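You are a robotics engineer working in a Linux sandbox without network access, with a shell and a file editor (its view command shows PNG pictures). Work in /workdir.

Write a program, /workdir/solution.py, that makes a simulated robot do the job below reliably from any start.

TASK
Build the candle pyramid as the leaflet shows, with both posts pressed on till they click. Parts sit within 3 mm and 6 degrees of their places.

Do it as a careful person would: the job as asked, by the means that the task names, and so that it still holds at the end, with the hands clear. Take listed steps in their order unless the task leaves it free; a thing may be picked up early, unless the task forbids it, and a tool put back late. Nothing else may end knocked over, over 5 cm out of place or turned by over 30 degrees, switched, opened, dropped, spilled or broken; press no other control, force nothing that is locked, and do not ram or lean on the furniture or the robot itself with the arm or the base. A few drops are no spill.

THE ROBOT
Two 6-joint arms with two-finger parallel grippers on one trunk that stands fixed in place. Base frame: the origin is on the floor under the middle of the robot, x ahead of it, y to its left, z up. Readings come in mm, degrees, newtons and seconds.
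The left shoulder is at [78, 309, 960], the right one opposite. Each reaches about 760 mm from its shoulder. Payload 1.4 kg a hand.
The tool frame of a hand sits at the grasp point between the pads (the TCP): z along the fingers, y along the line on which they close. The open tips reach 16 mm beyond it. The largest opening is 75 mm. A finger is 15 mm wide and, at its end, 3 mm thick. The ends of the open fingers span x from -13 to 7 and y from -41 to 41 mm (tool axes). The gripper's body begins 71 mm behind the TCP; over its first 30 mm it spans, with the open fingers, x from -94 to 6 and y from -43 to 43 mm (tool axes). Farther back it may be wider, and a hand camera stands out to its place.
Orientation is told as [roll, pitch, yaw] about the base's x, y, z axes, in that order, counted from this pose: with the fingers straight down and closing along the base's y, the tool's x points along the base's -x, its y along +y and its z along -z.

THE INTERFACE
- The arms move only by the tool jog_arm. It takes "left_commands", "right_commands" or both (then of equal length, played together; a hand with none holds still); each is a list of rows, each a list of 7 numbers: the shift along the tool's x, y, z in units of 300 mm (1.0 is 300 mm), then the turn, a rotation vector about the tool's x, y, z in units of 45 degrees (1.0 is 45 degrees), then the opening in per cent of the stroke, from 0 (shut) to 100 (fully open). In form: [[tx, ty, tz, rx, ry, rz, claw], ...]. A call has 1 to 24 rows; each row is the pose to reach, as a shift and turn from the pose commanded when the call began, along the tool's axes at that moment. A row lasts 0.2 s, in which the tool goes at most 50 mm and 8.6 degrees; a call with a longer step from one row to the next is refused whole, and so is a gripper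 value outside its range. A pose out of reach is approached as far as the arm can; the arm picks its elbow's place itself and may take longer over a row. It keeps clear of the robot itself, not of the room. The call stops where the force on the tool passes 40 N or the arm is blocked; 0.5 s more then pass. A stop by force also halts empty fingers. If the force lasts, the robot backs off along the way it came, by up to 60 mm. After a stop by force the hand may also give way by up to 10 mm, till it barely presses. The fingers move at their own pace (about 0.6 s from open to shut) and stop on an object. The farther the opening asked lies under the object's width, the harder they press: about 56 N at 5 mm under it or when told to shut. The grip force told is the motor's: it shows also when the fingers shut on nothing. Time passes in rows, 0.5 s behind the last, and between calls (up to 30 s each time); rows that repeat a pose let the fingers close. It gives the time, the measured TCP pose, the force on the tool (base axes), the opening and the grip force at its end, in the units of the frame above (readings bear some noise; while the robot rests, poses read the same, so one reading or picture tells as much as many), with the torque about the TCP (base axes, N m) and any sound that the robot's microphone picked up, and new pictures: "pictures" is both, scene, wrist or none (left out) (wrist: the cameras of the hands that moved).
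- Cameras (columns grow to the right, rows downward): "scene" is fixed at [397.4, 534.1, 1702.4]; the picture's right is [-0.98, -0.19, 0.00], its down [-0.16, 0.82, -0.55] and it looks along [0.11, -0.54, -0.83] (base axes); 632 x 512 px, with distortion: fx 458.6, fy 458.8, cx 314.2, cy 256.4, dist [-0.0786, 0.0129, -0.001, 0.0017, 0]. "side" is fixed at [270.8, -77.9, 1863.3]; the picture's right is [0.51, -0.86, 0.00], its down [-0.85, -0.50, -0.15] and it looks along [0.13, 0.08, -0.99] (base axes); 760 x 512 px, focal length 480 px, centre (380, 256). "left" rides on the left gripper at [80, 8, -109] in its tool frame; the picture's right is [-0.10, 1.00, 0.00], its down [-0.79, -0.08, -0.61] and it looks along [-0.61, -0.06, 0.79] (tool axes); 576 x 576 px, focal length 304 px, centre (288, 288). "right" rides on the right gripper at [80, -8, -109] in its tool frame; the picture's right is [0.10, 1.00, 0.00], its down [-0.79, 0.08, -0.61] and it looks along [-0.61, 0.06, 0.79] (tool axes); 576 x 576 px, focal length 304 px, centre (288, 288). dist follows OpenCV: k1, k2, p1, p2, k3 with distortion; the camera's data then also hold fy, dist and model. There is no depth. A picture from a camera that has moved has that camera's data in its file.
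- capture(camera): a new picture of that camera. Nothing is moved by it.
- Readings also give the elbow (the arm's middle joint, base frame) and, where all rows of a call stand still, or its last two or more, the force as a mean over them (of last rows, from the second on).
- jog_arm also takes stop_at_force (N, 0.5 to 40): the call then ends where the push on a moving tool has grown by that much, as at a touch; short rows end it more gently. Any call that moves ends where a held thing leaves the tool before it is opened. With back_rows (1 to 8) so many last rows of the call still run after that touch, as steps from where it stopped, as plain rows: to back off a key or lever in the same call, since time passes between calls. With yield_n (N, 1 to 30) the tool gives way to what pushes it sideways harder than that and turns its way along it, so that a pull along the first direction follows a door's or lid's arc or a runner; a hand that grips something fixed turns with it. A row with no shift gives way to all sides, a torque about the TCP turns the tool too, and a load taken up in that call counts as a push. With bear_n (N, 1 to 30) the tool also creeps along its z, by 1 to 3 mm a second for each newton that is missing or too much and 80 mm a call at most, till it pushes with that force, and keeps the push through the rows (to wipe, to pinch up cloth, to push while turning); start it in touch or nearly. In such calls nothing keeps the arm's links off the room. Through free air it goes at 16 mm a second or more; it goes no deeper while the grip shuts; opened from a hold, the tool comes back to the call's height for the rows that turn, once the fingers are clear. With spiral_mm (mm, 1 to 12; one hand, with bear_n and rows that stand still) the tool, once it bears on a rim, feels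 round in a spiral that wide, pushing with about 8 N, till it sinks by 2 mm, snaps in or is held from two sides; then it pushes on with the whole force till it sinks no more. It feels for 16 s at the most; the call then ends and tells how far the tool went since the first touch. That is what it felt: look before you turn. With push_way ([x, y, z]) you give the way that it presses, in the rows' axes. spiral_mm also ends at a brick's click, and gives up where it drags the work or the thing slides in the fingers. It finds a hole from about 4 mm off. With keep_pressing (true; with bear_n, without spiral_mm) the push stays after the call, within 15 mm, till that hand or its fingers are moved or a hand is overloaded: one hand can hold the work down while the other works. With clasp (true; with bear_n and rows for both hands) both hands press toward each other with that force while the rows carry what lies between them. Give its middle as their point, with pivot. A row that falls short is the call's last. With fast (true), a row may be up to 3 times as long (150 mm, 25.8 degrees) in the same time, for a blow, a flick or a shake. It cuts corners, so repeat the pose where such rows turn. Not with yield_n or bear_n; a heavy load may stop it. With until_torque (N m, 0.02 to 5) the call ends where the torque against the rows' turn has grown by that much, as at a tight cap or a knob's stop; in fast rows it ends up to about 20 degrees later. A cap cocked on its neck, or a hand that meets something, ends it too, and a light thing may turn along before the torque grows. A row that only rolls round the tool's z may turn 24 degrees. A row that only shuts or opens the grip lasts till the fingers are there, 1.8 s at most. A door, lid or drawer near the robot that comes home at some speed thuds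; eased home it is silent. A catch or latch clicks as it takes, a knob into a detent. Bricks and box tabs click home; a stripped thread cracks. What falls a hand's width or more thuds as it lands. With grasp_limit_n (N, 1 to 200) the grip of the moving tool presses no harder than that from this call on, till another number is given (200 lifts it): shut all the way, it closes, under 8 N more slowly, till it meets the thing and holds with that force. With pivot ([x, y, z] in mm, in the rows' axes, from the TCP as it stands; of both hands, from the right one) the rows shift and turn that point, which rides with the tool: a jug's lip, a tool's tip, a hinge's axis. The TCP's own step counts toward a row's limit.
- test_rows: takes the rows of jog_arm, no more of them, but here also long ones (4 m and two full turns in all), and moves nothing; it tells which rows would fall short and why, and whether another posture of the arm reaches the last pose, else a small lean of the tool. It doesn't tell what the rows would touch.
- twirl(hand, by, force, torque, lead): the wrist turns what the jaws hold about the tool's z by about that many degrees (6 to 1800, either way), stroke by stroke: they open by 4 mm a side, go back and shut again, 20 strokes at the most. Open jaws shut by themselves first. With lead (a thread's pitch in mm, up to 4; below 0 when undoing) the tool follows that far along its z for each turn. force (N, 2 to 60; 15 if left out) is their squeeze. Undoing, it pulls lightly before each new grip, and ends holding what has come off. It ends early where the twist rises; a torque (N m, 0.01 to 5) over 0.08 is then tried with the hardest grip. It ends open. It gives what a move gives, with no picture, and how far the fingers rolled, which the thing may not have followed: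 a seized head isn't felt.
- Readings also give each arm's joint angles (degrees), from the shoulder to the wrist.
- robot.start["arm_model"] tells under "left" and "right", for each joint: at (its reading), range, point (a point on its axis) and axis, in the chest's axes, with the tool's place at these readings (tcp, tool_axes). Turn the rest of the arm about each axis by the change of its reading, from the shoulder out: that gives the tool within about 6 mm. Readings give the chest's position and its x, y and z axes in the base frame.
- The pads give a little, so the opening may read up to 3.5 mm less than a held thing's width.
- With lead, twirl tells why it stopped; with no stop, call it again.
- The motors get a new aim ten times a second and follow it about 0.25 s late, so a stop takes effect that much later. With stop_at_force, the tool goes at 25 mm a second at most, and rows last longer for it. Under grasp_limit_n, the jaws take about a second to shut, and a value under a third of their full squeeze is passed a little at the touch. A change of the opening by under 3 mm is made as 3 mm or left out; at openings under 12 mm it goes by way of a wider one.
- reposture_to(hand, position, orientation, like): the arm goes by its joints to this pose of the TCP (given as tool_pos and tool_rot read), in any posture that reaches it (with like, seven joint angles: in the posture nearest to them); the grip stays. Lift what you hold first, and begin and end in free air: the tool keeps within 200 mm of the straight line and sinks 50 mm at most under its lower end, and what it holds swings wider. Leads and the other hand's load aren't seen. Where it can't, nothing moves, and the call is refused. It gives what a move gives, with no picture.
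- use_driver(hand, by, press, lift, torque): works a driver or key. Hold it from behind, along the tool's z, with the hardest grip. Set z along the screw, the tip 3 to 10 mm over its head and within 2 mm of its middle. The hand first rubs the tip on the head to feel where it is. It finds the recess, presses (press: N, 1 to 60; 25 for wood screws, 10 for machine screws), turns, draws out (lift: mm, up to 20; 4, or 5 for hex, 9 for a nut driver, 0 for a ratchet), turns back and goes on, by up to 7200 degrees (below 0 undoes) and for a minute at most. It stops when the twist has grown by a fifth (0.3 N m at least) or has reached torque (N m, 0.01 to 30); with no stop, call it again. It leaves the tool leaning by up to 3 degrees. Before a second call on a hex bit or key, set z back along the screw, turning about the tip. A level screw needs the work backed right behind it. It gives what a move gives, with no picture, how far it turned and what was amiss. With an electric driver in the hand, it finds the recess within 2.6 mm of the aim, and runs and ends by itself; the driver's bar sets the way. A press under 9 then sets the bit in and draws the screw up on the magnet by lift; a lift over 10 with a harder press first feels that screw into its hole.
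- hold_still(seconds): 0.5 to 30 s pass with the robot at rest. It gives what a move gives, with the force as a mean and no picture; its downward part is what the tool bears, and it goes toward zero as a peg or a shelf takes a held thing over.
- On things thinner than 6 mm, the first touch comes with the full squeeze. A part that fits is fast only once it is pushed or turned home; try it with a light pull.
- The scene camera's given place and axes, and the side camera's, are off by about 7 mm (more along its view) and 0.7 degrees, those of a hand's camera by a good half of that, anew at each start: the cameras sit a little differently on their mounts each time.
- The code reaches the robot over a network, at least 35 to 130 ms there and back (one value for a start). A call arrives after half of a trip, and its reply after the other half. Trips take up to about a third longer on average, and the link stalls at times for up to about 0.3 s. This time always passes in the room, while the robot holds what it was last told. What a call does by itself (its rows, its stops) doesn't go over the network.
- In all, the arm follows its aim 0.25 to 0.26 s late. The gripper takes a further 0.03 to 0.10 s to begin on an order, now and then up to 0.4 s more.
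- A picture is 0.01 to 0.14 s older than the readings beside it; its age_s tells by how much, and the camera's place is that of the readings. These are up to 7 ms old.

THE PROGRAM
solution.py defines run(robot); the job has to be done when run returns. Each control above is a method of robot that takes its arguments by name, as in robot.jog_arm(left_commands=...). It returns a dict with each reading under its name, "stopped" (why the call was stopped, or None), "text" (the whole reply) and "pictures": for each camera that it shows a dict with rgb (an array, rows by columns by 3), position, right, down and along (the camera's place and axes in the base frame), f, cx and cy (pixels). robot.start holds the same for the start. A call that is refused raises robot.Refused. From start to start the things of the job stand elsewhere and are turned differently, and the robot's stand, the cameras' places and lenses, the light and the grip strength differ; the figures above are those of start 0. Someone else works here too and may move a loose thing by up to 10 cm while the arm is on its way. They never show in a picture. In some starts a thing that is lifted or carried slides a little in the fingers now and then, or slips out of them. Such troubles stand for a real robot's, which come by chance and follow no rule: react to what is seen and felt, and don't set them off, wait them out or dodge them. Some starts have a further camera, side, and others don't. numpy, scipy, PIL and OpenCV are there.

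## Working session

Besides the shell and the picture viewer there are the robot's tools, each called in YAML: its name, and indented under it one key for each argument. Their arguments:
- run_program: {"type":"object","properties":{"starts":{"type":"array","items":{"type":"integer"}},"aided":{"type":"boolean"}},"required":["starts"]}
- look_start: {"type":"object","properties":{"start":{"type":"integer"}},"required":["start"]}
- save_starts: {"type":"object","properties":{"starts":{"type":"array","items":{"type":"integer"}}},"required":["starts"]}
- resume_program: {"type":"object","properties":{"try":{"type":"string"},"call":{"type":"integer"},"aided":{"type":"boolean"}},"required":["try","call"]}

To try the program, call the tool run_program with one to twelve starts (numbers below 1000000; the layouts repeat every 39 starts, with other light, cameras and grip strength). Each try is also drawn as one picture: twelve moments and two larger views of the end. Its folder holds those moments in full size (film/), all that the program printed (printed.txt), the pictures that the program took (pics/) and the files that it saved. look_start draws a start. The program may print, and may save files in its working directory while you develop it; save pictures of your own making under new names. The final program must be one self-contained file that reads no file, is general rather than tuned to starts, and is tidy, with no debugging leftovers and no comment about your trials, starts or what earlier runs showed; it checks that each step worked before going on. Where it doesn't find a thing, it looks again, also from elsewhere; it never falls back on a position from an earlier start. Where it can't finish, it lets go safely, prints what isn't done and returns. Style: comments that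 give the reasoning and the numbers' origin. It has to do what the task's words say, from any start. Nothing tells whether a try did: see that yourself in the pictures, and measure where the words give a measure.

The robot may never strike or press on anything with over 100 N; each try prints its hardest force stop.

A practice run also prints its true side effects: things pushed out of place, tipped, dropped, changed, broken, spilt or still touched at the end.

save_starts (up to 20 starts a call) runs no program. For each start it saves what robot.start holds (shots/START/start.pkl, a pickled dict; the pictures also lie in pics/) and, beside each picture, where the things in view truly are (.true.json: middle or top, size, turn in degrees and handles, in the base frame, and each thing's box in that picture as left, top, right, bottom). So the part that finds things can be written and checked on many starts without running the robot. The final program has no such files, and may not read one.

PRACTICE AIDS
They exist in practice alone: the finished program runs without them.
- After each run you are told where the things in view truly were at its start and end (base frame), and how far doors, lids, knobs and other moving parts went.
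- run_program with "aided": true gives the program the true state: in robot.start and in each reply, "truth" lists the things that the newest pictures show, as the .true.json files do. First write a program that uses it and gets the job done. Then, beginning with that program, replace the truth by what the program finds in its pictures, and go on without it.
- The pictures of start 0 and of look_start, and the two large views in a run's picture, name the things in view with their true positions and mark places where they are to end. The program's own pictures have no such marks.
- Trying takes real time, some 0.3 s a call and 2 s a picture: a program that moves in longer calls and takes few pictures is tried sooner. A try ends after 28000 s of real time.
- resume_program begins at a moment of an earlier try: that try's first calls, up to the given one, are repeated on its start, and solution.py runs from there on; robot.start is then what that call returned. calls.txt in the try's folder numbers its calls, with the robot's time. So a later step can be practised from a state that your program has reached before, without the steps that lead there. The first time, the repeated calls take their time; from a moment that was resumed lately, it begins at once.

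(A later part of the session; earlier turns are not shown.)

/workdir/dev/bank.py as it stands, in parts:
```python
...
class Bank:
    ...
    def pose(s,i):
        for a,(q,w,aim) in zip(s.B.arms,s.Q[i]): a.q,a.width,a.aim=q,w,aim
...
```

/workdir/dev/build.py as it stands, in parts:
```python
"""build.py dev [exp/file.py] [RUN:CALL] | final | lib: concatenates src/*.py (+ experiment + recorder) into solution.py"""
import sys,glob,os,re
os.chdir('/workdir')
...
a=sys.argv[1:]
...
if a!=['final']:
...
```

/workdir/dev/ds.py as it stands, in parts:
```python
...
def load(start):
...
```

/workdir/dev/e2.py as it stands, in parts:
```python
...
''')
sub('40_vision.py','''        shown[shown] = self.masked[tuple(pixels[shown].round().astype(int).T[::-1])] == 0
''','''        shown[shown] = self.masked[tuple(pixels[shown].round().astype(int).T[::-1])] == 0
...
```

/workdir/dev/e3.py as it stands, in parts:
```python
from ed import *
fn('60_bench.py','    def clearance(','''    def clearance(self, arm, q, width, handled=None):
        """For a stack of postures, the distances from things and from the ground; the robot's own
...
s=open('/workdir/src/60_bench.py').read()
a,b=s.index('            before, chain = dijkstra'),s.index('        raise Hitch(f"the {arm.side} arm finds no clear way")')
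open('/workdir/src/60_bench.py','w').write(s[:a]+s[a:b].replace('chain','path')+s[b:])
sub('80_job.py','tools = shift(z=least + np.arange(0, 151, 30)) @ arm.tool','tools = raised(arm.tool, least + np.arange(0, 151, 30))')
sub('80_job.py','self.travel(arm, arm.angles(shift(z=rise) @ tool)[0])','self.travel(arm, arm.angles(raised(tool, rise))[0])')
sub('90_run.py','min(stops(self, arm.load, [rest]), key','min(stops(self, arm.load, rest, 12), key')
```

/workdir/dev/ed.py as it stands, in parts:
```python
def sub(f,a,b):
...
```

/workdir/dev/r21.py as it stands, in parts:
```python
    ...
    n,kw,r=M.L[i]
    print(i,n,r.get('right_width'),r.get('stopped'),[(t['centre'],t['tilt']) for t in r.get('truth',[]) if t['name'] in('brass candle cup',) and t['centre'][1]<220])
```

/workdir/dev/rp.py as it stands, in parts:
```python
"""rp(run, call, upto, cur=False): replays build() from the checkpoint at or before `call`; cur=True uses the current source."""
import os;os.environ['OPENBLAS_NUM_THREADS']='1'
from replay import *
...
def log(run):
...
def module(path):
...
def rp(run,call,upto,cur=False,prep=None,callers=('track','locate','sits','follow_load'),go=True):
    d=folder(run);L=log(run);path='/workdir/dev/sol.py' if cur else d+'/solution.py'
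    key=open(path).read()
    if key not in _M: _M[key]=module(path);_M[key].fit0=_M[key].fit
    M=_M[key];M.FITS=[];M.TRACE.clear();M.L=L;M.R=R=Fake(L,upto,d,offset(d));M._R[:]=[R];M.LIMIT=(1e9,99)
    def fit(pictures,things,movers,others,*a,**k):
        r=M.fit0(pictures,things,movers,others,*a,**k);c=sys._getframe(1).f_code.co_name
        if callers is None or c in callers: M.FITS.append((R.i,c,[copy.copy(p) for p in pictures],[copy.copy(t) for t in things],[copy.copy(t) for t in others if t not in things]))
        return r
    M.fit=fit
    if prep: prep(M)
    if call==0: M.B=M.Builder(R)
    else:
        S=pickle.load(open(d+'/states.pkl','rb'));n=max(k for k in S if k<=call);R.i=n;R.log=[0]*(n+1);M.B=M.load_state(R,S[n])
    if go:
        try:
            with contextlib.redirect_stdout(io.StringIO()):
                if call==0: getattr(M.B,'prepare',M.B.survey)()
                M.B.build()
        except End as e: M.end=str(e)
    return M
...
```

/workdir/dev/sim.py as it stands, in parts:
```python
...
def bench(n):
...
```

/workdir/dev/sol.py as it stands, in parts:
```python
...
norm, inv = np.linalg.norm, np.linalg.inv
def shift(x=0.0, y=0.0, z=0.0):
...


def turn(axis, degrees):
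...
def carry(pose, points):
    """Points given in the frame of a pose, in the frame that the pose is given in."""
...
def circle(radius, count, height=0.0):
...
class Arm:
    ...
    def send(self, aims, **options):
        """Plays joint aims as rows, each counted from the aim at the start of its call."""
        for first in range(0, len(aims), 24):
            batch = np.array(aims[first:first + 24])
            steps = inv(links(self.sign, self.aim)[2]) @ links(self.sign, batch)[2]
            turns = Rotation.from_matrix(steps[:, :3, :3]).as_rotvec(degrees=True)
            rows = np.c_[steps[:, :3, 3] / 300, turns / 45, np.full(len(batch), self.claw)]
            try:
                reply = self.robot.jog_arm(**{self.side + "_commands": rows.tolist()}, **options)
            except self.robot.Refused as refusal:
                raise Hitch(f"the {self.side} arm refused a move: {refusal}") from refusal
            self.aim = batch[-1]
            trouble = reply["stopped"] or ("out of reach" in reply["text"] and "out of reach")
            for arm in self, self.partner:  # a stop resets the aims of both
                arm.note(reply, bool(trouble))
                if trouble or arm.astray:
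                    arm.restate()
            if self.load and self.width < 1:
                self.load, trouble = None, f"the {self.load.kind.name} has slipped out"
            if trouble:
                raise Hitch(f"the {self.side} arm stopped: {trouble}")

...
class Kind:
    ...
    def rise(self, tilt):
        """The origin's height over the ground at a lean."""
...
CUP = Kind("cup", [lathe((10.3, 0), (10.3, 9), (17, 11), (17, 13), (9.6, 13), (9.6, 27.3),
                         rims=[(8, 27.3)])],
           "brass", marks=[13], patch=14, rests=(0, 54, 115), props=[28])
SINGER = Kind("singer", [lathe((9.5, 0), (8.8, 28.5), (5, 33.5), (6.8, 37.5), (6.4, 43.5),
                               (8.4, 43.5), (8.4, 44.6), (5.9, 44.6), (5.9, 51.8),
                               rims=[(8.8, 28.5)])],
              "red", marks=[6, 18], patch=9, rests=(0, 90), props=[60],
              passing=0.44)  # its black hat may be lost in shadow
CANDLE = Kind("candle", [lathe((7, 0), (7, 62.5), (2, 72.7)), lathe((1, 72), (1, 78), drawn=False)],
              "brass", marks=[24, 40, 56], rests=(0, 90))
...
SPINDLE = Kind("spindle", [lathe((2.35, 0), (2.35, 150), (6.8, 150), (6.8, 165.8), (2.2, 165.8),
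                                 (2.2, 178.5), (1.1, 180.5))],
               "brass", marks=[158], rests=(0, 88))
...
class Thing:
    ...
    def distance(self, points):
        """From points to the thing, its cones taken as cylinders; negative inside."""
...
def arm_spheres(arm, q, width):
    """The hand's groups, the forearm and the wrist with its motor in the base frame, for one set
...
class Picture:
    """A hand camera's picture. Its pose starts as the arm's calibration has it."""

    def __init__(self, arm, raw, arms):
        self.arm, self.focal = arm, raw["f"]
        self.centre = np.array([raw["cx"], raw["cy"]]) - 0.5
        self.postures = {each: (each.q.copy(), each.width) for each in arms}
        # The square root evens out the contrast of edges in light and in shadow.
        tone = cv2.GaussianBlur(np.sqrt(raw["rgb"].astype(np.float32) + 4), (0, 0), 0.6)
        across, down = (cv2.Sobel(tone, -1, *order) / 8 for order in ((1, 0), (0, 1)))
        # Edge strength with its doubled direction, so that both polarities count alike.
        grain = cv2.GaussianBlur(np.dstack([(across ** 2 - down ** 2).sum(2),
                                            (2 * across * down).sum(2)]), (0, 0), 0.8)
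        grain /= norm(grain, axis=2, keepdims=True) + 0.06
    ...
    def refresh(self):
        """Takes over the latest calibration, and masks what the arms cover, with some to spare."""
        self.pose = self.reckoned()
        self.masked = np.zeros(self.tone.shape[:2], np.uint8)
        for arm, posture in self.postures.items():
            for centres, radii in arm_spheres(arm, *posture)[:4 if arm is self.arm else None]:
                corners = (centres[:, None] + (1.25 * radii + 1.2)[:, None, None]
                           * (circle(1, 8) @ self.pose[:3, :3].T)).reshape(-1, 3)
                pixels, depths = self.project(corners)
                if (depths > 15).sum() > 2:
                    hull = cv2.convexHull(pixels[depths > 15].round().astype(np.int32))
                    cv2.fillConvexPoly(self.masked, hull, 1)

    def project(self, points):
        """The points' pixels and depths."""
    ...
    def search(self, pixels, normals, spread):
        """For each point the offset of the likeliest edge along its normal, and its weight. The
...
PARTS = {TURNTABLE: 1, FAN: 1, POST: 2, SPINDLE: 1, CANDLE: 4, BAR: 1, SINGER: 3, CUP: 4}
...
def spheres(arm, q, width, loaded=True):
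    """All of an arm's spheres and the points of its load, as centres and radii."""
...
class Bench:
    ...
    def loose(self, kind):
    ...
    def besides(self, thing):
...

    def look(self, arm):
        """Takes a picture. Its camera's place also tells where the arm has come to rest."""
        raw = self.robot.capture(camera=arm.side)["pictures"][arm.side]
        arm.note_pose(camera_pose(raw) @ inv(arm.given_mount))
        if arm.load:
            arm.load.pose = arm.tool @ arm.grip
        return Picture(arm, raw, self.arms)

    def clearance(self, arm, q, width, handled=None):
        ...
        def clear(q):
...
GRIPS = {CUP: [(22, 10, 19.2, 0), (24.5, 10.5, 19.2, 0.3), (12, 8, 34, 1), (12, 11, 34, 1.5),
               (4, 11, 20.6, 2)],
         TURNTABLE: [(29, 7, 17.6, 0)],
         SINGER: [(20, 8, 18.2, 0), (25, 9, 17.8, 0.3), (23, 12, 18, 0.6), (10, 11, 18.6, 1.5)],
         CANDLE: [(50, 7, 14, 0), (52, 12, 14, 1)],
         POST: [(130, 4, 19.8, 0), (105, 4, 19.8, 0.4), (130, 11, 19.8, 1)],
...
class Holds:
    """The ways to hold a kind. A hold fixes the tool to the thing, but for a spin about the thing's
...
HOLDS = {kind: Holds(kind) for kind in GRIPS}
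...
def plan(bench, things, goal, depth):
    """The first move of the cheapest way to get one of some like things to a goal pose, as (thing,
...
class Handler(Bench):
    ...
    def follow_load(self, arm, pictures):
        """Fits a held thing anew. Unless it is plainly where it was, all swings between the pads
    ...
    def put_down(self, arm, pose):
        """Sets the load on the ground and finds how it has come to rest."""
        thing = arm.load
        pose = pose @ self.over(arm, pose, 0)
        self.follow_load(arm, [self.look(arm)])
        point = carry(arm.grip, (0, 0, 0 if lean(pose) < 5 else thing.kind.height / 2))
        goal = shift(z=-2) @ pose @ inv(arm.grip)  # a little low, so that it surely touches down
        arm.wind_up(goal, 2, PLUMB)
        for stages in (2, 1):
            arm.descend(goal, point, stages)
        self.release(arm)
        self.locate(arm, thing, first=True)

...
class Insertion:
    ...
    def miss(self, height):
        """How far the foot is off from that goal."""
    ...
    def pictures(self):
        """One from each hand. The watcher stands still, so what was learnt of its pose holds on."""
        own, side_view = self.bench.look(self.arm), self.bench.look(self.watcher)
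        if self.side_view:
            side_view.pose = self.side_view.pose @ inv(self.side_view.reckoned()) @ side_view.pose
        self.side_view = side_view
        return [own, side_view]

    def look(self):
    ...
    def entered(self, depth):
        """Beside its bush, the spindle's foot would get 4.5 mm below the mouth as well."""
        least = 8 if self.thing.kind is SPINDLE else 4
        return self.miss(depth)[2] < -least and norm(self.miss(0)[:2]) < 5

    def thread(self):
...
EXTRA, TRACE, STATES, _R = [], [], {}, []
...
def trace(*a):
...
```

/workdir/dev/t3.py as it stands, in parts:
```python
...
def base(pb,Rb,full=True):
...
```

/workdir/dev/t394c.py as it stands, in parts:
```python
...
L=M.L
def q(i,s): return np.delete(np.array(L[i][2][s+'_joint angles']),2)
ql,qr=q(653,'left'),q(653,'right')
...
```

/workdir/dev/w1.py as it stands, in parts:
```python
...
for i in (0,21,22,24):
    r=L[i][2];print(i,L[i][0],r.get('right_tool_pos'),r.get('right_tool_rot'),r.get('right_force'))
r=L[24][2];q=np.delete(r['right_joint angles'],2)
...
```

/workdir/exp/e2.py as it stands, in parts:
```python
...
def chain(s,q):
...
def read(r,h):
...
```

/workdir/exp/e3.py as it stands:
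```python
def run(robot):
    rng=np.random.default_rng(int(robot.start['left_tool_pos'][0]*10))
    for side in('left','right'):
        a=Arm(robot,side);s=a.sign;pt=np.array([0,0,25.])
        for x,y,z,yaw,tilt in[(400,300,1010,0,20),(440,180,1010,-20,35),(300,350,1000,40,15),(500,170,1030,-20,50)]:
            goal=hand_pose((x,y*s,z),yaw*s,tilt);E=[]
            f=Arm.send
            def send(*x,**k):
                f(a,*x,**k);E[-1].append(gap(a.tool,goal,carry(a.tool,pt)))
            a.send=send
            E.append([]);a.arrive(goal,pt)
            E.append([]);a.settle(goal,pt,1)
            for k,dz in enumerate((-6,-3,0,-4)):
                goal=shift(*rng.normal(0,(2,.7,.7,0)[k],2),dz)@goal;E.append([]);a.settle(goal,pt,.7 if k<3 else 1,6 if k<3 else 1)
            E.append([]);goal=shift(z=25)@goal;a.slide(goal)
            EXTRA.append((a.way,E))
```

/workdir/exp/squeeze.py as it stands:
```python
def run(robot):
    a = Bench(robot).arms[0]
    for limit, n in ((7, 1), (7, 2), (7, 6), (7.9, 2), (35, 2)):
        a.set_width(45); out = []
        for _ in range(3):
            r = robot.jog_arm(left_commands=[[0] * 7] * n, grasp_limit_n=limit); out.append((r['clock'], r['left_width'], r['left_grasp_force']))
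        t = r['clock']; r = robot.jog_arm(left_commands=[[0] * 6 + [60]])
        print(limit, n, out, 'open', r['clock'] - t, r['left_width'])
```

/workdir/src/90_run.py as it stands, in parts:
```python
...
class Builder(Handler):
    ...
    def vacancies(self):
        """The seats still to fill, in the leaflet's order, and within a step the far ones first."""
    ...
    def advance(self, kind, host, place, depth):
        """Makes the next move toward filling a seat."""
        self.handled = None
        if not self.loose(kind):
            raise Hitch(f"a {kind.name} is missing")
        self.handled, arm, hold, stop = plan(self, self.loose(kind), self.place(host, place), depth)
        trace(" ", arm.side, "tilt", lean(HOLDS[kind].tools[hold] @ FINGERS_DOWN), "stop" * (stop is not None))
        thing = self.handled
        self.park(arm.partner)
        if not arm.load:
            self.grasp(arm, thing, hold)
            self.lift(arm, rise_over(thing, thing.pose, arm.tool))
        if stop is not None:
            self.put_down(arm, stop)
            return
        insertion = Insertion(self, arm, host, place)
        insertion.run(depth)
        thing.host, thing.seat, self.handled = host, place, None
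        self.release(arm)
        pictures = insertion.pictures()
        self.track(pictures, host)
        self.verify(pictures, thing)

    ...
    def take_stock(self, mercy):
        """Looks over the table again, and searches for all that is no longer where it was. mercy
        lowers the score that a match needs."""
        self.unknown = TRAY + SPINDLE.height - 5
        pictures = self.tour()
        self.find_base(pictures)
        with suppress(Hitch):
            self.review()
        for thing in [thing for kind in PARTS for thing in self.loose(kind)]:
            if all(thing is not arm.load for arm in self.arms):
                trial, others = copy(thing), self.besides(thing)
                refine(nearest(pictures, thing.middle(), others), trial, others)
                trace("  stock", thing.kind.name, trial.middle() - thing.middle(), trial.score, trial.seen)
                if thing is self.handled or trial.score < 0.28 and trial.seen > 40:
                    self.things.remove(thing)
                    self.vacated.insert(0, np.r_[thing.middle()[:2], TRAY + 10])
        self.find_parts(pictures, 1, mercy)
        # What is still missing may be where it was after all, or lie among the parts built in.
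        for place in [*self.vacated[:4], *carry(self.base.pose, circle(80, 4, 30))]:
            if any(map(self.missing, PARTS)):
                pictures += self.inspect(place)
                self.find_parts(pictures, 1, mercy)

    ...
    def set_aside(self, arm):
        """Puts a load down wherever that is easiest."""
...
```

```bash
cd /workdir/dev; python build.py lib; cat > oa.py <<'E'
import os;os.environ['OPENBLAS_NUM_THREADS']='1'
import glob,pickle,numpy as np,types,sys,re
from rp import module
M=module('/workdir/dev/sol.py')
class A:
    def __init__(s,sign): s.sign=sign;s.load=None
    def links(s,q): return M.links(s.sign,q)
l,r=A(1),A(-1)
def q(e,s): return np.delete(np.array(e[s+'_joint angles']),2)
def detail(e):
    a=M.spheres(r,q(e,'right'),e['right_width']);b=M.spheres(l,q(e,'left'),e['left_width'])
    d=M.cdist(a[0],b[0])-a[1][:,None]-b[1]
    i,j=np.unravel_index(d.argmin(),d.shape);return round(float(d.min()),1),int(i),int(j)
low=[]
for f in sorted(glob.glob('/workdir/runs/0[34]*/log.pkl')):
    try: L=pickle.load(open(f,'rb'))
    except Exception: continue
    best=(99,)
    for i,e in enumerate(L):
        if not isinstance(e,tuple) or not isinstance(e[2],dict) or 'text' not in e[2] or e[0]!='jog_arm': continue
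        t=e[2]['text']
        if 'out of reach' in t:
            print(f.split('/')[3],i,detail(e[2]),re.search(r'out of reach.*',t).group(0)[45:150])
        elif i%1==0 and np.linalg.norm(np.subtract(e[2]['left_tool_pos'],e[2]['right_tool_pos']))<330:
            d=detail(e[2])
            if d[0]<46: low.append((d,f.split('/')[3],i))
low.sort()
seen=set()
for d,f,i in low:
    if (f,d[1:]) not in seen: seen.add((f,d[1:]));print(d,f,i)
    if len(seen)>45: break
E
timeout 570 python oa.py
```

```text
030_start16 64 (155.3, 83, 92) n: row 3 (row 3: the arm would meet the robot's body; short by 23.0 mm and 3.0 degrees)
031_start13 662 (9.8, 83, 92) n: row 9 (row 9: the arm would meet the other arm; short by 14.0 mm and 1.0 degrees)
031_start13 663 (8.8, 83, 92) n: row 1 (row 1: the arm would meet the other arm; short by 5.0 mm and 1.0 degrees)
031_start16 120 (1.1, 28, 92) n: row 14 (row 14: the arm would meet the other arm; short by 9.0 mm and 2.0 degrees)
031_start16 121 (-0.5, 28, 92) n: row 2 (row 2: the arm would meet the other arm; short by 6.0 mm and 3.0 degrees)
031_start16 122 (-0.9, 28, 92) n: row 1 (row 1: the arm would meet the other arm; short by 4.0 mm and 1.0 degrees)
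031_start16 161 (-1.5, 25, 92) n: row 6 (row 6: the arm would meet the other arm; short by 5.0 mm and 1.0 degrees)
031_start16 163 (-1.4, 25, 92) n: row 1 (row 1: the arm would meet the other arm; short by 8.0 mm and 2.0 degrees)
031_start16 217 (342.4, 27, 92) n: row 8 (row 8: the arm would meet the robot's body; short by 7.0 mm and 0.0 degrees)
031_start16 631 (9.9, 92, 64) n: row 4 (row 4: the arm would meet the other arm; short by 4.0 mm and 1.0 degrees)
031_start2 112 (10.0, 28, 92) n: row 2 (row 2: the arm would meet the other arm; short by 3.0 mm and 0.0 degrees)
031_start2 645 (74.1, 32, 54) n: row 3 (row 3: joint 4 at its end (1 is at the shoulder); short by 2.0 mm and 4.0 degrees)
032_start16 10 (34.6, 83, 60) n: row 6 (row 6: the arm would meet the other arm; short by 4.0 mm and 0.0 degrees)
032_start16 19 (37.7, 83, 60) n: row 8 (row 8: the arm would meet the other arm; short by 4.0 mm and 0.0 degrees)
032_start16 20 (37.7, 83, 60) n: row 1 (row 1: the arm would meet the other arm; short by 8.0 mm and 1.0 degrees)
032_start16 21 (37.7, 83, 60) n: row 1 (row 1: the arm would meet the other arm; short by 7.0 mm and 1.0 degrees)
032_start16 22 (37.7, 83, 60) n: row 1 (row 1: the arm would meet the other arm; short by 8.0 mm and 1.0 degrees)
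033_start0 5 (541.1, 83, 83) n: row 6 (row 6: joint 4 at its end (1 is at the shoulder); short by 18.0 mm and 3.0 degrees)
033_start0 14 (536.2, 83, 85) n: row 17 (row 17: joint 5 at its end (1 is at the shoulder); short by 7.0 mm and 2.0 degrees)
033_start0 24 (543.0, 83, 83) n: row 5 (row 5: joint 4 at its end (1 is at the shoulder); short by 21.0 mm and 3.0 degrees)
034_start162 111 (95.3, 92, 55) n: row 5 (row 5: the arm would meet the robot's body; short by 13.0 mm and 0.0 degrees)
043_start394 653 (47.3, 84, 92) n: row 2 (row 2: the arm would meet the other arm; short by 7.0 mm and 1.0 degrees)
(-1.8, 92, 60) 031_start16 634
(-1.4, 25, 92) 031_start16 162
(8.4, 20, 60) 034_start162 1029
(8.5, 16, 60) 034_start162 1026
(8.9, 28, 92) 031_start2 102
(10.9, 92, 64) 031_start16 635
(11.5, 3, 32) 036_start238 834
(12.4, 31, 92) 031_start16 158
(13.7, 30, 92) 031_start16 142
(14.2, 28, 60) 034_start162 1030
(14.4, 27, 92) 031_start16 146
(15.4, 28, 56) 043_start415 955
(16.0, 28, 60) 034_start158 733
(17.1, 28, 52) 034_start158 745
(18.7, 92, 60) 031_start1 471
(20.7, 28, 40) 037_start281 274
(20.9, 24, 60) 040_start307 724
(21.1, 28, 32) 036_start238 894
(21.3, 0, 52) 043_start415 936
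(21.4, 16, 60) 043_start407 768
(21.6, 4, 56) 043_start415 935
(21.6, 28, 56) 036_start249 706
(22.0, 20, 60) 036_start249 692
(22.5, 28, 57) 043_start415 952
(22.6, 24, 60) 037_start278 786
(23.1, 16, 60) 041_start309 302
(23.1, 28, 52) 035_start232 291
(23.7, 20, 60) 040_start307 723
(24.0, 24, 32) 036_start238 888
(24.2, 20, 60) 037_start278 784
(24.2, 24, 60) 034_start162 1015
(24.3, 12, 60) 041_start309 299
(24.3, 20, 60) 040_start294 638
(24.3, 28, 44) 037_start281 273
(24.3, 28, 56) 037_start278 799
(24.5, 24, 60) 034_start158 731
(24.7, 24, 60) 037_start237 766
(24.7, 92, 60) 036_start253 316
(25.0, 28, 56) 036_start251 321
(25.0, 60, 92) 031_start1 329
(25.1, 16, 60) 036_start249 691
(25.1, 31, 32) 043_start394 380
(25.1, 92, 83) 041_start302 217
(25.2, 16, 60) 036_start251 653
(25.2, 28, 48) 034_start158 737
(25.5, 0, 56) 043_start415 934
```

```bash
cd /workdir/dev; cat > oa2.py <<'E'
import os;os.environ['OPENBLAS_NUM_THREADS']='1'
import glob,pickle,numpy as np,types,sys,re
from rp import module
M=module('/workdir/dev/sol.py')
np.set_printoptions(precision=0,suppress=True)
class A:
    def __init__(s,sign): s.sign=sign;s.load=None
    def links(s,q): return M.links(s.sign,q)
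l,r=A(1),A(-1)
def q(e,s): return np.delete(np.array(e[s+'_joint angles']),2)
def detail(e):
    a=M.spheres(r,q(e,'right'),e['right_width']);b=M.spheres(l,q(e,'left'),e['left_width'])
    out=[]
    for (x,y,arm,s) in ((a,b,r,'right'),(b,a,l,'left')):
        d=M.cdist(x[0][83:87],y[0])-x[1][83:87,None]-y[1]
        i,j=np.unravel_index(d.argmin(),d.shape)
        el=arm.links(q(e,s))[0]
        out.append((round(float(d.min()),1),s,int(i)+83,int(j),str(M.carry(M.inv(el),y[0][j])),float(y[1][j])))
    return min(out)
low=[]
for f in sorted(glob.glob('/workdir/runs/0[34]*/log.pkl')):
    try: L=pickle.load(open(f,'rb'))
    except Exception: continue
    for i,e in enumerate(L):
        if not isinstance(e,tuple) or not isinstance(e[2],dict) or 'text' not in e[2] or e[0]!='jog_arm': continue
        t=e[2]['text']
        if min(np.linalg.norm(np.subtract(e[2]['left_tool_pos'],e[2]['right_elbow'])),np.linalg.norm(np.subtract(e[2]['right_tool_pos'],e[2]['left_elbow'])))<330:
            d=detail(e[2])
            if d[0]<62: low.append((d,f.split('/')[3],i,'GUARD' if 'other arm' in t else ''))
low.sort()
seen=set()
for d,f,i,g in low:
    if (f,i//30,g) not in seen: seen.add((f,i//30,g));print(d,f,i,g)
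    if len(seen)>45: break
E
timeout 570 python oa2.py
```

```text
(8.8, 'right', 83, 92, '[ 43.  56. -56.]', 39.0) 031_start13 663 GUARD
(25.1, 'left', 83, 92, '[ 29. -99. -25.]', 39.0) 041_start302 217 
(26.2, 'right', 85, 60, '[98. 60.  6.]', 13.0) 037_start238 706 
(31.2, 'right', 85, 60, '[103.  61.  -1.]', 13.0) 037_start238 686 
(34.4, 'left', 83, 92, '[ 49. -99. -33.]', 39.0) 041_start302 209 
(34.6, 'right', 83, 60, '[ 65.  55. -28.]', 13.0) 032_start16 10 GUARD
(41.1, 'right', 86, 66, '[158.  83.  -1.]', 20.0) 036_start264 381 
(42.4, 'left', 83, 92, '[  37. -118.   -8.]', 39.0) 043_start391 337 
(47.3, 'right', 84, 92, '[ 56. 128.  49.]', 39.0) 043_start394 653 GUARD
(47.3, 'right', 84, 92, '[ 56. 128.  49.]', 39.0) 043_start394 656 
(49.5, 'left', 83, 92, '[  55. -118.   -8.]', 39.0) 043_start391 328 
(51.3, 'right', 86, 60, '[140.  85.  -3.]', 13.0) 031_start13 678 
(51.5, 'right', 85, 60, '[104.  92.   7.]', 13.0) 036_start238 785 
(51.8, 'left', 86, 92, '[ 129. -131.   72.]', 39.0) 041_start284 173 
(51.9, 'left', 83, 92, '[  46. -123.  -21.]', 39.0) 043_start415 289 
(52.0, 'right', 86, 60, '[131.  94.  12.]', 13.0) 037_start282 794 
(52.3, 'left', 86, 92, '[ 129. -131.   73.]', 39.0) 041_start284 180 
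(52.5, 'right', 86, 28, '[192.  94.  29.]', 13.0) 036_start244 463 
(54.1, 'right', 85, 64, '[112.  93.  -8.]', 20.0) 040_start293 651 
(54.2, 'right', 86, 92, '[130. 132.  41.]', 39.0) 034_start162 848 
(55.3, 'left', 85, 28, '[105. -65. -29.]', 13.0) 040_start302 627 
(55.7, 'left', 85, 28, '[104. -65. -29.]', 13.0) 040_start302 630 
(55.9, 'right', 86, 92, '[155. 137.  58.]', 39.0) 037_start285 765 
(56.4, 'right', 83, 92, '[ 41. 123. -44.]', 39.0) 034_start169 154 
(56.6, 'right', 86, 92, '[149. 133.  24.]', 39.0) 034_start162 839 
(58.1, 'right', 86, 28, '[183.  94.   6.]', 13.0) 035_start172 358 
(58.2, 'left', 86, 92, '[ 170. -115.  -16.]', 39.0) 036_start249 52 
(59.5, 'right', 86, 28, '[184.  95.   5.]', 13.0) 035_start172 360 
(60.1, 'left', 86, 28, '[135. -77. -24.]', 13.0) 041_start306 287 
(60.6, 'right', 86, 66, '[194.  95.  -4.]', 20.0) 040_start293 347 
(61.2, 'left', 86, 60, '[ 172. -102.   10.]', 13.0) 036_start237 459 
(61.4, 'right', 83, 92, '[ 48. 124. -52.]', 39.0) 034_start169 149 
(61.5, 'right', 85, 60, '[120.  93.  -8.]', 13.0) 036_start238 777 
```

```bash
cd /workdir/dev; cat > st.py <<'E'
import glob,collections,numpy as np
R=collections.defaultdict(list)
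for f in sorted(glob.glob('/workdir/runs/0[34]*/trace.txt')):
    if int(f.split('/')[3][:3])<34: continue
    for l in open(f).read().replace('[',' ').replace(']',' ').splitlines():
        t=l.split()
        if len(t)>7 and t[1]=='stock': R[t[2]].append((float(t[6]),np.linalg.norm(np.array(t[3:6],float)),int(t[7]),f.split('/')[3],t[0]))
for k,r in R.items():
    s=np.array([x[0] for x in r]);print(k,len(r),np.histogram(s,[0,.2,.24,.28,.31,.34,.37,.4,.45,.5,1])[0])
    for x in r:
        if .26<x[0]<.42: print('    ',x[0],round(x[1],1),*x[2:])
E
python st.py; sed -n 1,110p ../src/50_finding.py
```

```text
turntable 44 [ 4  0  0  0  0  0  0  0  0 40]
fan 85 [ 0  0  0  0  0  0  0  0  0 85]
post 118 [  0   0   0   0   0   0   0   0   0 118]
spindle 78 [ 0  0  0  0  0  0  0  0  0 78]
candle 243 [  0   0   1   1   1   0   0   1   6 233]
     0.3 2.9 296 043_start405 645
     0.32 2.3 192 043_start405 695
     0.27 2.8 73 043_start405 734
bar 72 [ 5  1  0  0  0  1  0  0  0 65]
     0.35 2.9 856 037_start278 716
singer 166 [  2   0   0   0   0   0   0   0   2 162]
cup 110 [20  0  1  1  0  0  0  1  1 86]
     0.41 5.2 517 034_start162 166
     0.28 1.9 478 043_start415 205


# --------------------------------------------------------------------------------------------
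# Calibrating, and finding things
# --------------------------------------------------------------------------------------------

# Middle and half width of each material's hue, sampled from pictures of the parts. A hue is (log
# red/green, log blue/green), which shade leaves alone, and is counted from the table's grey.
COLOURS = {"brass": ((0.32, -0.88), (0.34, 0.5)), "red": ((1.2, 0.0), (0.55, 0.35)),
           "green": ((-0.5, -0.3), (0.36, 0.25)), "wood": ((0.36, -0.27), (0.2, 0.18)),
           "grey": ((0.0, 0.0), (0.12, 0.12))}
# The table within the arms' reach as a grid of 3 mm, at a height between its top and the trays'.
GROUND_LEVEL = (TABLE + TRAY) / 2
GROUND = np.stack(np.broadcast_arrays(*np.ogrid[130:780:3, -620:620:3], GROUND_LEVEL), -1)


def hues(picture, points):
    tones = picture.tone[tuple(picture.project(points)[0].round().astype(int).T[::-1])]
    rgb = (tones / 1000) ** 2 - 3
    return np.log(rgb[:, ::2] / rgb[:, 1:2])


def balance_colours(arm, pictures, base):
    """Takes the bare table around the base as the camera's grey."""
    points = carry(base.pose, circle(BASE.radius + 14, 120))
    arm.grey = np.median(np.concatenate([hues(each, points[each.shows(points, [base])])
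                                         for each in pictures if each.arm is arm]), 0)


def votes(pictures, points, colour, things=()):
    """For each point, how many pictures show the colour there, and how many show the point."""
    middle, width = COLOURS[colour]
    ayes, views = np.zeros((2, len(points)))
    for picture in pictures:
        shown = picture.shows(points, things)
        if shown.any():
            views += shown
            unlike = (hues(picture, points[shown]) - picture.arm.grey - middle) / width
            ayes[shown] += norm(unlike, axis=1) < 1
    return ayes, views


def find_mount(arm, pictures):
    """Corrects the camera's place on the hand by where it sees the open fingers' tips. In the
    brightest of several pictures the fingers alone stay dark."""
    left, top, zoom = 130, 200, 4  # the window in which the tips show, by the camera's given place
    tone = np.max([each.tone[top:top + 130, left:-left].mean(2) for each in pictures], 0)
    tone = cv2.resize(tone, None, fx=zoom, fy=zoom, interpolation=cv2.INTER_CUBIC)
    dark = tone < np.percentile(tone, (5, 60)) @ (0.6, 0.4)
    _, labels, stats, _ = cv2.connectedComponentsWithStats(dark.astype(np.uint8))
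    tips = []
    for label in 1 + np.argsort(-stats[1:, cv2.CC_STAT_AREA])[:2]:
        blob = np.argwhere(labels == label)[:, ::-1]
        end = blob[blob[:, 1] < blob[:, 1].min() + 3 * zoom]
        tips.append(list((end.mean(0) + 0.5) / zoom - 0.5))
    tips = (np.array(sorted(tips)) + (left, top) - pictures[0].centre) / pictures[0].focal

    def misses(step):
        # Those last three pixels' middles lie about 1.5 mm inside the corners that the task gives.
        local = carry(inv(shift(*step) @ arm.given_mount), [(5.5, -39.3, 15.3), (5.5, 39.3, 15.3)])
        return (local[:, :2] / local[:, 2:] - tips).ravel()
    arm.mount = shift(*least_squares(misses, np.zeros(3)).x) @ arm.given_mount


def calibrate(arms, sightings, base):
    """Fits the joints' errors, the trunk's pose and the base's place to the poses in which the
    cameras saw the base. The table is level, and its height is TABLE, by definition.
    Returns each sighting's misfit, in units of its expected error."""
    mounts, start = [arm.mount for arm in arms], base.pose
    # Expected values and their spread. The task tells of 2 to 6 degrees in all at the hand, and of
    # 0.4 degrees for a camera; the arms' weight leans the trunk by about a degree.
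    usual = np.r_[[*np.zeros(6), *SAG, 0, 0, 0] * 2, 0, 0, 0, 0, -0.9, 0, 0, 0, 0]
    sigmas = np.r_[[*[3] * 6, *[0.4] * 6] * 2, 30, 30, 8, 0.3, 0.4, 3, 200, 200, 30]
    typical = angles(1, hand_pose(([250, 250, 450, 450], [100, 400, 100, 400], 790), 0, 10))

    def misses(values):
        trunk = nudged(np.eye(4), values[24:30], np.array([0, 0, 960]))
        for arm, mount, own in zip(arms, mounts, values[:24].reshape(2, 12)):
            arm.flaws, arm.trunk = own[:9], trunk
            arm.mount = nudged(mount, np.r_[0, 0, 0, own[9:]], np.zeros(3))
        base.pose = shift(*values[-3:-1]) @ start @ turn("z", values[-1])
        # A sighting is good to about 0.7 mm and 0.15 degrees, the gears' play included.
        errors = np.ravel([gap(picture.reckoned() @ seen, base.pose, base.pose[:3, 3])
                           / ([0.7] * 3 + [0.15] * 3) for picture, seen in sightings])
        # The fingertips lie within some mm of their readings; this ties the frame to the robot's.
        strays = [(arm.links(typical)[2] - links(arm.sign, typical)[2])[:, :2, 3] for arm in arms]
        return np.r_[errors / (1 + (errors / 3) ** 2) ** 0.25, np.ravel(strays) / 8,
                     (values - usual) / sigmas]
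    best = least_squares(misses, usual, x_scale=sigmas).x
    return norm(misses(best)[:6 * len(sightings)].reshape(-1, 6), axis=1) / np.sqrt(6)


def rest_poses(kind, tilt, place):
    """The ways in which a thing may lie at a lean with its marks over a place."""
    yaws = np.arange(0, 360, 15) if tilt else np.arange(0, kind.period or 1, 340 / kind.radius)
    poses = turn("z", yaws) @ turn("y", tilt)
    poses[:, :3, 3] = place - carry(poses, [(0, 0, np.mean(kind.marks))])[:, 0]
    poses[:, 2, 3] = place[2] + kind.rise(tilt)
    return poses


def resting(thing, across=6, up=2, tilt=None):
    """The mover for a thing that rests on the ground; one that stands is close to level."""
    tilt = tilt or (1.5 if lean(thing.pose) < 5 else 12)
    return [thing], shift(*thing.middle()), (across, across, up, tilt, tilt, 10)


def candidates(pictures, kind, ground, count):
    """Places on the ground over which the pictures agree on the kind's colour: so many of the best
    for a thing that stands, then those for one that lies flat."""
```

```bash
cd /workdir/dev; python - <<'E'
from ed import *
sub('40_vision.py','''    """A hand camera's picture. Its pose starts as the arm's calibration has it."""

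    def __init__(self, arm, raw, arms):
        self.arm, self.focal = arm, raw["f"]
''','''    """A hand camera's picture. Its pose starts as the arm's calibration has it. covers are further
    groups of spheres that move with the arms and hide what is behind them."""

    def __init__(self, arm, raw, arms, covers):
        self.arm, self.covers, self.focal = arm, covers, raw["f"]
''')
sub('40_vision.py','''        for arm, posture in self.postures.items():
            for centres, radii in arm_spheres(arm, *posture)[:4 if arm is self.arm else None]:
                corners = (centres[:, None] + (1.25 * radii + 1.2)[:, None, None]
                           * (circle(1, 8) @ self.pose[:3, :3].T)).reshape(-1, 3)
                pixels, depths = self.project(corners)
                if (depths > 15).sum() > 2:
                    hull = cv2.convexHull(pixels[depths > 15].round().astype(np.int32))
                    cv2.fillConvexPoly(self.masked, hull, 1)
''','''        groups = [arm_spheres(arm, *posture)[:4 if arm is self.arm else None]
                  for arm, posture in self.postures.items()]
        for centres, radii in chain(*groups, self.covers):
            corners = (centres[:, None] + (1.25 * radii + 1.2)[:, None, None]
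                       * (circle(1, 8) @ self.pose[:3, :3].T)).reshape(-1, 3)
            pixels, depths = self.project(corners)
            if (depths > 15).sum() > 2:
                hull = cv2.convexHull(pixels[depths > 15].round().astype(np.int32))
                cv2.fillConvexPoly(self.masked, hull, 1)
''')
sub('60_bench.py','''    def look(self, arm):
        """Takes a picture. Its camera's place also tells where the arm has come to rest."""
''','''    def look(self, arm, at_load=False):
        """Takes a picture. Its camera's place also tells where the arm has come to rest. What the
        hands hold is masked, with 3 mm to spare, unless that is to be looked at."""
''')
sub('60_bench.py','''        return Picture(arm, raw, self.arms)
''','''        skins = [carry(each.tool @ each.grip, each.load.kind.skin) for each in self.arms
                 if each.load and not at_load]
        return Picture(arm, raw, self.arms, [(skin, np.full(len(skin), 1.5)) for skin in skins])
''')
sub('80_job.py','self.follow_load(arm, [self.look(arm)])','self.follow_load(arm, [self.look(arm, at_load=True)])')
sub('80_job.py','''        own, side_view = self.bench.look(self.arm), self.bench.look(self.watcher)
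''','''        own, side_view = [self.bench.look(arm, at_load=True) for arm in (self.arm, self.watcher)]
''')
sub('80_job.py','''        """Beside its bush, the spindle's foot would get 4.5 mm below the mouth as well."""
        least = 8 if self.thing.kind is SPINDLE else 4
        return self.miss(depth)[2] < -least and norm(self.miss(0)[:2]) < 5
''','''        """A foot that rests on the seat's rim, or beside the bush, may seem up to a third of the
        way in, as the hand flexes and the part slides. For deep seats 14 mm count as the way."""
        return self.miss(depth)[2] < -0.6 * min(depth, 14) and norm(self.miss(0)[:2]) < 5
''')
sub('90_run.py','trial.score < 0.28 and trial.seen > 40','trial.score < 0.38 and trial.seen > 40')
sub('90_run.py','''        self.handled = None
        if not self.loose(kind):
''','''        self.handled = None
        for arm in self.arms:
            if arm.load and arm.load.kind is not kind:  # an earlier step has come undone
                self.set_aside(arm)
        if not self.loose(kind):
''')
E
grep -n "Picture(" *.py ../exp/*.py | grep -v "^sol.py\|final_a" | head -20; cat sim.py | head -80
```

```text
bank.py:28:        s.pose(i);s.R.i=i;side=s.L[i][1]['camera'];p=Picture(s.B.arms[side=='right'],s.R.un(s.L[i][2])['pictures'][side],s.B.arms);p.i=i;return p
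ds.py:16:        p=Picture(a,pic(L[i],side),arms);p.tag=tag;P.append(p)
h5.py:11:            P.append(Picture(arm,raw,B.arms))
"""python sim.py N...: runs build() on a synthetic bench (layout N%39, seed N) with mock arms and mock vision."""
import os;os.environ['OPENBLAS_NUM_THREADS']='1'
import sys,pickle,json,glob,time,io,contextlib,sol
from sol import *
from mock import Mock
cv2.setNumThreads(1);np.set_printoptions(precision=1,suppress=True,linewidth=200)
NAMES={'brass candle cup':CUP,'pyramid candle':CANDLE,'turntable':TURNTABLE,'carol singer':SINGER,'cross bar':BAR,'spindle':SPINDLE,'fan wheel':FAN,'pyramid base':BASE}
class Robot(Mock):
    def jog_arm(s,left_commands=None,right_commands=None,**k):
        a=s.b.arms[left_commands is None];R=np.array(left_commands or right_commands);D=shift(*R[:,:3].T*300);D[:,:3,:3]=Rotation.from_rotvec(R[:,3:6]*45,degrees=True).as_matrix()
        q=angles(a.sign,links(a.sign,a.aim)[2]@D)
        class N: links=staticmethod(lambda q:links(a.sign,q));load=None
        c,r=spheres(N,q,a.width);g=(slab_distance(c)-r).min()
        if g<3: trace('WARN guard %.0f'%g)
        s.thick=HOLDS[a.load.kind].widths[a.hold] if a.load else s.next if R[-1,6]==0 else 0
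        return Mock.jog_arm(s,left_commands,right_commands)
    def capture(s,camera):
        s.log.append(0);a=s.b.arms[camera=='right'];C=links(a.sign,s.q.get(a.side,a.q))[2]@a.given_mount
        return {'pictures':{camera:dict(position=C[:3,3],right=C[:3,0],down=C[:3,1],along=C[:3,2],f=304,cx=288,cy=288)}}
def pinit(s,arm,raw,arms):
    s.arm,s.focal,s.centre=arm,304,np.array([287.5,287.5]);s.postures={e:(e.q.copy(),e.width) for e in arms};s.tone=np.zeros((576,576,0));s.refresh()
Picture.__init__=pinit
def mfit(pictures,things,movers,others,*a):
    c=sys._getframe(1).f_code.co_name
    for t in things:
        t.score,t.seen=.6,200
        if c in('locate','sits','follow_load'):
            n=sum(len(p.edges(t,others)[0]) for p in pictures)
            if n<50: trace('WARN',c,t.kind.name,'seen',n)
    if things[-1].kind is FAN and len(things)>2:
        n=len(pictures[1].edges([t for t in things if t.kind is SPINDLE][0],others)[0])
        if n<20: trace('WARN spindle seen',n)
sol.fit=mfit;sol.snap=lambda *a,**k:0.5;Handler.find_turn=lambda *a:0;Builder.take_stock=lambda s,m:0;sol.checkpoint=lambda b,seat:trace('==',seat and seat[0].name);sol.PATIENCE=6
tk,pr=Handler.grasp,Arm.press
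def take(s,a,t,h): s.robot.next=HOLDS[t.kind].widths[h];tk(s,a,t,h)
def press(a,p,n): trace('strain',abs(a.strain(p,30)).max());a.sounds='snap'
Handler.grasp,Arm.press=take,press
def bench(n):
    rng=np.random.default_rng(n);T={}
    for f in glob.glob(f'/workdir/shots/{n%39}/pics/*.true.json'):
        for t in json.load(open(f))['things']: T[(t['name'],tuple(t['centre']))]=t
    R=Robot();R.start=pickle.load(open(f'/workdir/shots/{n%39}/start.pkl','rb'));B=R.b=Builder(R);sol._R[:]=[R]
    sp=np.array([t for t in T.values() if t['name']=='spindle'][0]['centre'][:2])
    d=GROUND[...,:2]-sp;tray=(d[...,0]>-255)&(d[...,0]<68)&((d[...,1]>-40)&(d[...,1]<207)|(d[...,1]>492)&(d[...,1]<737));B.floor=np.where(tray,TRAY,TABLE)
    for t in sorted(T.values(),key=lambda t:t['name']!='pyramid base'):
        k=NAMES[t['name']];c=np.array(t['centre'],float)
        if t['tilt']>15: P=turn('z',rng.uniform(0,360))@turn('y',t['tilt']);P=shift(*c-carry(P,(0,0,k.height/2)))@P
        else: P=shift(*c[:2],TRAY if t['foot_top_z'][0]>744 else TABLE)@turn('z',t['yaw']+90)
        B.things.append(Thing(k,P))
        if k in HOLDERS: B.things.append(Thing(HOLDERS[k],shift(*c[:2],TRAY)))
    B.things+=[Thing(POST,shift(*sp+(0,y),TRAY)) for y in(85,165)];B.base=B.things[0];B.unknown=0
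    rims=np.concatenate([t.middle()+circle(t.kind.radius+25,16) for t in B.things])
    among=cv2.fillConvexPoly(np.zeros(tray.shape,np.uint8),cv2.convexHull(np.int32(cell(rims)[::-1]).T),1)>0
    B.room=3*sum(distance_transform_edt(among&(d[...,0]>-300)&l) for l in(tray,~tray))
    B.wall=B.base.pose[1,3]-WALL;B.back=max(t.middle()[0]+t.kind.radius for t in B.things)
    for a in B.arms: a.q=a.aim=PARKED.copy();a.flaws[:]=0
    return B
def go(n):
    B=bench(n);sol.TRACE.clear();t=time.process_time();end='OK'
    with contextlib.redirect_stdout(io.StringIO()):
        try: B.build()
        except Hitch as h: end='FAIL'
        B.leave()
    o=[];k=None
    for l in sol.TRACE:
        w=l.split()
        if w[1]=='plan':
            if w[2]!=k: k=w[2];o.append('|'+k[:3])
            o.append('%.0f'%float(w[-1]))
        if 'tilt' in w: o[-1]+='*'*('stop' in w)+('(%.0f)'%float(w[3]) if k in('post','bar','spindle','fan') else '')
        if w[1]=='strain': o[-1]+='s%.0f'%float(w[2])
        if w[1] in('HITCH','WARN') and o[-1:]!=['<'+' '.join(w[2:])[:45]+'>']: o.append('<'+' '.join(w[2:])[:45]+'>')
    print(n,end,B.base.pose[:2,3].round(),round(bearing(B.base.pose[:,0])),' '.join(o),'calls',len(B.robot.log),'cpu',round(time.process_time()-t),flush=True);return B
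if __name__=='__main__':
    for n in sys.argv[1:]: go(int(n))
```

```bash
cd /workdir; cat runs/03[4-9]_*/printed.txt runs/04[023]_*/printed.txt | grep "Looking again" | sed 's/(right hand)\|(left hand)//; s/left\|right//; s/row [0-9]*//' | sort | uniq -c | sort -rn | head -40; ls -d runs/03[4-9]_* runs/04[023]_* | wc -l; grep -h -A60 "slipped out\|not to be seen in" runs/03[4-9]_*/trace.txt runs/04[03]_*/trace.txt | grep "HITCH\|found" | head -60
```

```text
     19 Looking again, as the cup is not where it was.
      6 Looking again, as the pyramid is not where it was.
      6 Looking again, as the cup has swung in the fingers.
      6 Looking again, as a cup is missing.
      5 Looking again, as the fingers missed the cup.
      5 Looking again, as a singer is missing.
      4 Looking again, as the turntable is not where it was.
      4 Looking again, as the post does not go in.
      4 Looking again, as setting an array element with a sequence. The requested array has an inhomogeneous shape after 2 dimensions. The detected shape was (9, 2) + inhomogeneous part..
      4 Looking again, as a turntable is missing.
      3 Looking again, as the spindle is not to be seen in the hand.
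      3 Looking again, as the fingers missed the bar.
      3 Looking again, as the  arm stopped: the turntable has slipped out.
      3 Looking again, as the  arm stopped: out of reach.
      2 Looking again, as the candle has swung in the fingers.
      2 Looking again, as the bar is not where it was.
      2 Looking again, as the  arm's goal is blocked.
      1 Looking again, as the spindle does not go in.
      1 Looking again, as the singer is not where it was.
      1 Looking again, as the singer is not in its seat.
      1 Looking again, as the singer does not go in.
      1 Looking again, as the cup does not go in.
      1 Looking again, as the candle is not in its seat.
      1 Looking again, as the  arm stopped: the spindle has slipped out.
      1 Looking again, as the  arm stopped: the cup has slipped out.
      1 Looking again, as the  arm stopped: the bar has slipped out.
      1 Looking again, as the  arm stopped: stopped in  : the held thing left the tool; the commanded pose is now the measured one.
      1 Looking again, as the  arm stopped: stopped in  : the arm was blocked; the commanded pose is now the measured one.
      1 Looking again, as the  arm cannot reach along a line.
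      1 Looking again, as no arm can bring a candle to its place.
68
586 HITCH the right arm stopped: the turntable has slipped out
643 found turntable [229.3 -246.4 768.9] 0.22 0.76
241 HITCH the right arm stopped: the turntable has slipped out
346 HITCH a turntable is missing
453 HITCH a turntable is missing
116 HITCH the left arm stopped: the cup has slipped out
171 found cup [407.0 409.1 754.7] 1.32 0.64
209 HITCH the cup is not where it was
227 HITCH the left arm stopped: the turntable has slipped out
285 found turntable [397.7 -146.9 769.7] 0.06 0.78
896 HITCH the spindle is not to be seen in the hand
985 HITCH the spindle is not to be seen in the hand
1029 HITCH the spindle is not to be seen in the hand
606 HITCH the right arm stopped: the bar has slipped out
661 found bar [547.3 -173.6 757.6] 0.80 0.70
786 HITCH the right arm stopped: the spindle has slipped out
846 found spindle [547.6 -286.8 838.6] 1.96 0.75
```

```bash
cd /workdir/dev; sed -i 's/^def pinit(s,arm,raw,arms):/def pinit(s,arm,raw,arms,covers):\n    s.covers=covers/' sim.py; python build.py lib; cat > ly.py <<'E'
"""ly.py KIND N: plan feasibility for a thing lying on the base among the built parts"""
from sim import *
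kind={'candle':CANDLE,'singer':SINGER,'cup':CUP}[sys.argv[1]]
VAR={'old':GRIPS[kind]}
if kind is CANDLE: VAR['new']=GRIPS[kind]+[(10,11,14,2),(30,11,14,2),(62,11,14,2)];VAR['new2']=GRIPS[kind]+[(12,13,14,2),(32,13,14,2),(58,13,14,2)]
if kind is SINGER: VAR['new']=GRIPS[kind]+[(40,11,13.4,2.5)]
H={}
for k,g in VAR.items(): GRIPS[kind]=g;H[k]=Holds(kind)
res={k:[] for k in VAR}
for n in range(int(sys.argv[2])):
    B=bench(n+500);rng=np.random.default_rng(n)
    while True:
        k,host,place,depth=next(B.vacancies())
        if k is kind and len(B.loose(kind))<=1+n%PARTS[kind]: break
        t=B.loose(k)[0];t.pose=B.place(host,place);t.host,t.seat=host,place
    t=B.loose(kind)[0]
    for _ in range(2000):
        tilt=rng.choice(kind.rests[1:]);P=turn('z',rng.uniform(0,360))@turn('y',tilt);c=carry(P,(0,0,kind.height/2))
        r,a=rng.uniform(55,100),rng.uniform(0,6.283)
        P=shift(*B.base.pose[:3,3]+(r*np.cos(a)-c[0],r*np.sin(a)-c[1],22.1+kind.rise(tilt)))@P
        if min(o.distance(carry(P,kind.skin)).min() for o in B.besides(t))>-0.05: break
    t.pose=P;o=[]
    for k in VAR:
        HOLDS[kind]=H[k];sol.TRACE.clear();t0=time.process_time()
        try: plan(B,[t],B.place(host,place),depth)
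        except Hitch: pass
        v=float(sol.TRACE[-1].split()[-1]);res[k].append(v);o.append(f'{k} {v:.0f} ({time.process_time()-t0:.0f}s)')
    print(n,round(r),*o,flush=True)
for k,v in res.items(): print(k,np.isfinite(v).mean())
E
(timeout 570 python ly.py candle 24 > /tmp/a.txt 2>&1 &) ; timeout 570 python ly.py singer 24; sleep 5; cat /tmp/a.txt
```

```text
0 92 old 11 (9s) new 11 (11s)
1 98 old 16 (12s) new 16 (13s)
2 80 old 30 (22s) new 30 (25s)
3 66 old 28 (21s) new 28 (23s)
4 78 old 12 (11s) new 12 (13s)
5 91 old 14 (9s) new 14 (9s)
6 69 old 24 (15s) new 24 (16s)
7 95 old 11 (5s) new 11 (5s)
8 94 old 14 (10s) new 14 (10s)
9 68 old 13 (12s) new 13 (12s)
10 78 old 29 (24s) new 29 (24s)
11 85 old 8 (1s) new 8 (1s)
12 98 old 5 (1s) new 5 (1s)
13 93 old 11 (10s) new 11 (11s)
14 89 old 30 (21s) new 30 (22s)
15 73 old 12 (9s) new 12 (10s)
16 83 old 7 (1s) new 7 (1s)
17 62 old 18 (11s) new 18 (13s)
18 87 old 12 (8s) new 12 (9s)
19 97 old 6 (1s) new 6 (1s)
20 99 old 12 (10s) new 12 (11s)
21 82 old 11 (10s) new 11 (11s)
22 64 old 30 (22s) new 30 (24s)
23 83 old 7 (1s) new 7 (1s)
old 1.0
new 1.0
0 92 old inf (0s) new 14 (11s) new2 30 (25s)
1 98 old inf (0s) new 15 (13s) new2 10 (6s)
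2 82 old 13 (5s) new 13 (12s) new2 13 (13s)
3 66 old inf (0s) new 32 (23s) new2 30 (24s)
4 91 old inf (0s) new 14 (12s) new2 11 (6s)
5 84 old 30 (8s) new 30 (19s) new2 29 (21s)
6 57 old inf (0s) new 32 (20s) new2 32 (18s)
7 95 old 12 (3s) new 12 (7s) new2 12 (7s)
8 72 old inf (0s) new 30 (22s) new2 15 (11s)
9 68 old inf (0s) new 24 (21s) new2 14 (13s)
10 62 old 25 (8s) new 25 (21s) new2 13 (11s)
11 80 old 31 (8s) new 31 (22s) new2 15 (10s)
12 98 old 5 (0s) new 5 (1s) new2 5 (1s)
13 93 old 29 (8s) new 14 (11s) new2 14 (11s)
14 89 old inf (0s) new 32 (22s) new2 31 (21s)
15 73 old inf (0s) new 30 (17s) new2 16 (11s)
16 72 old inf (0s) new 26 (21s) new2 13 (11s)
```

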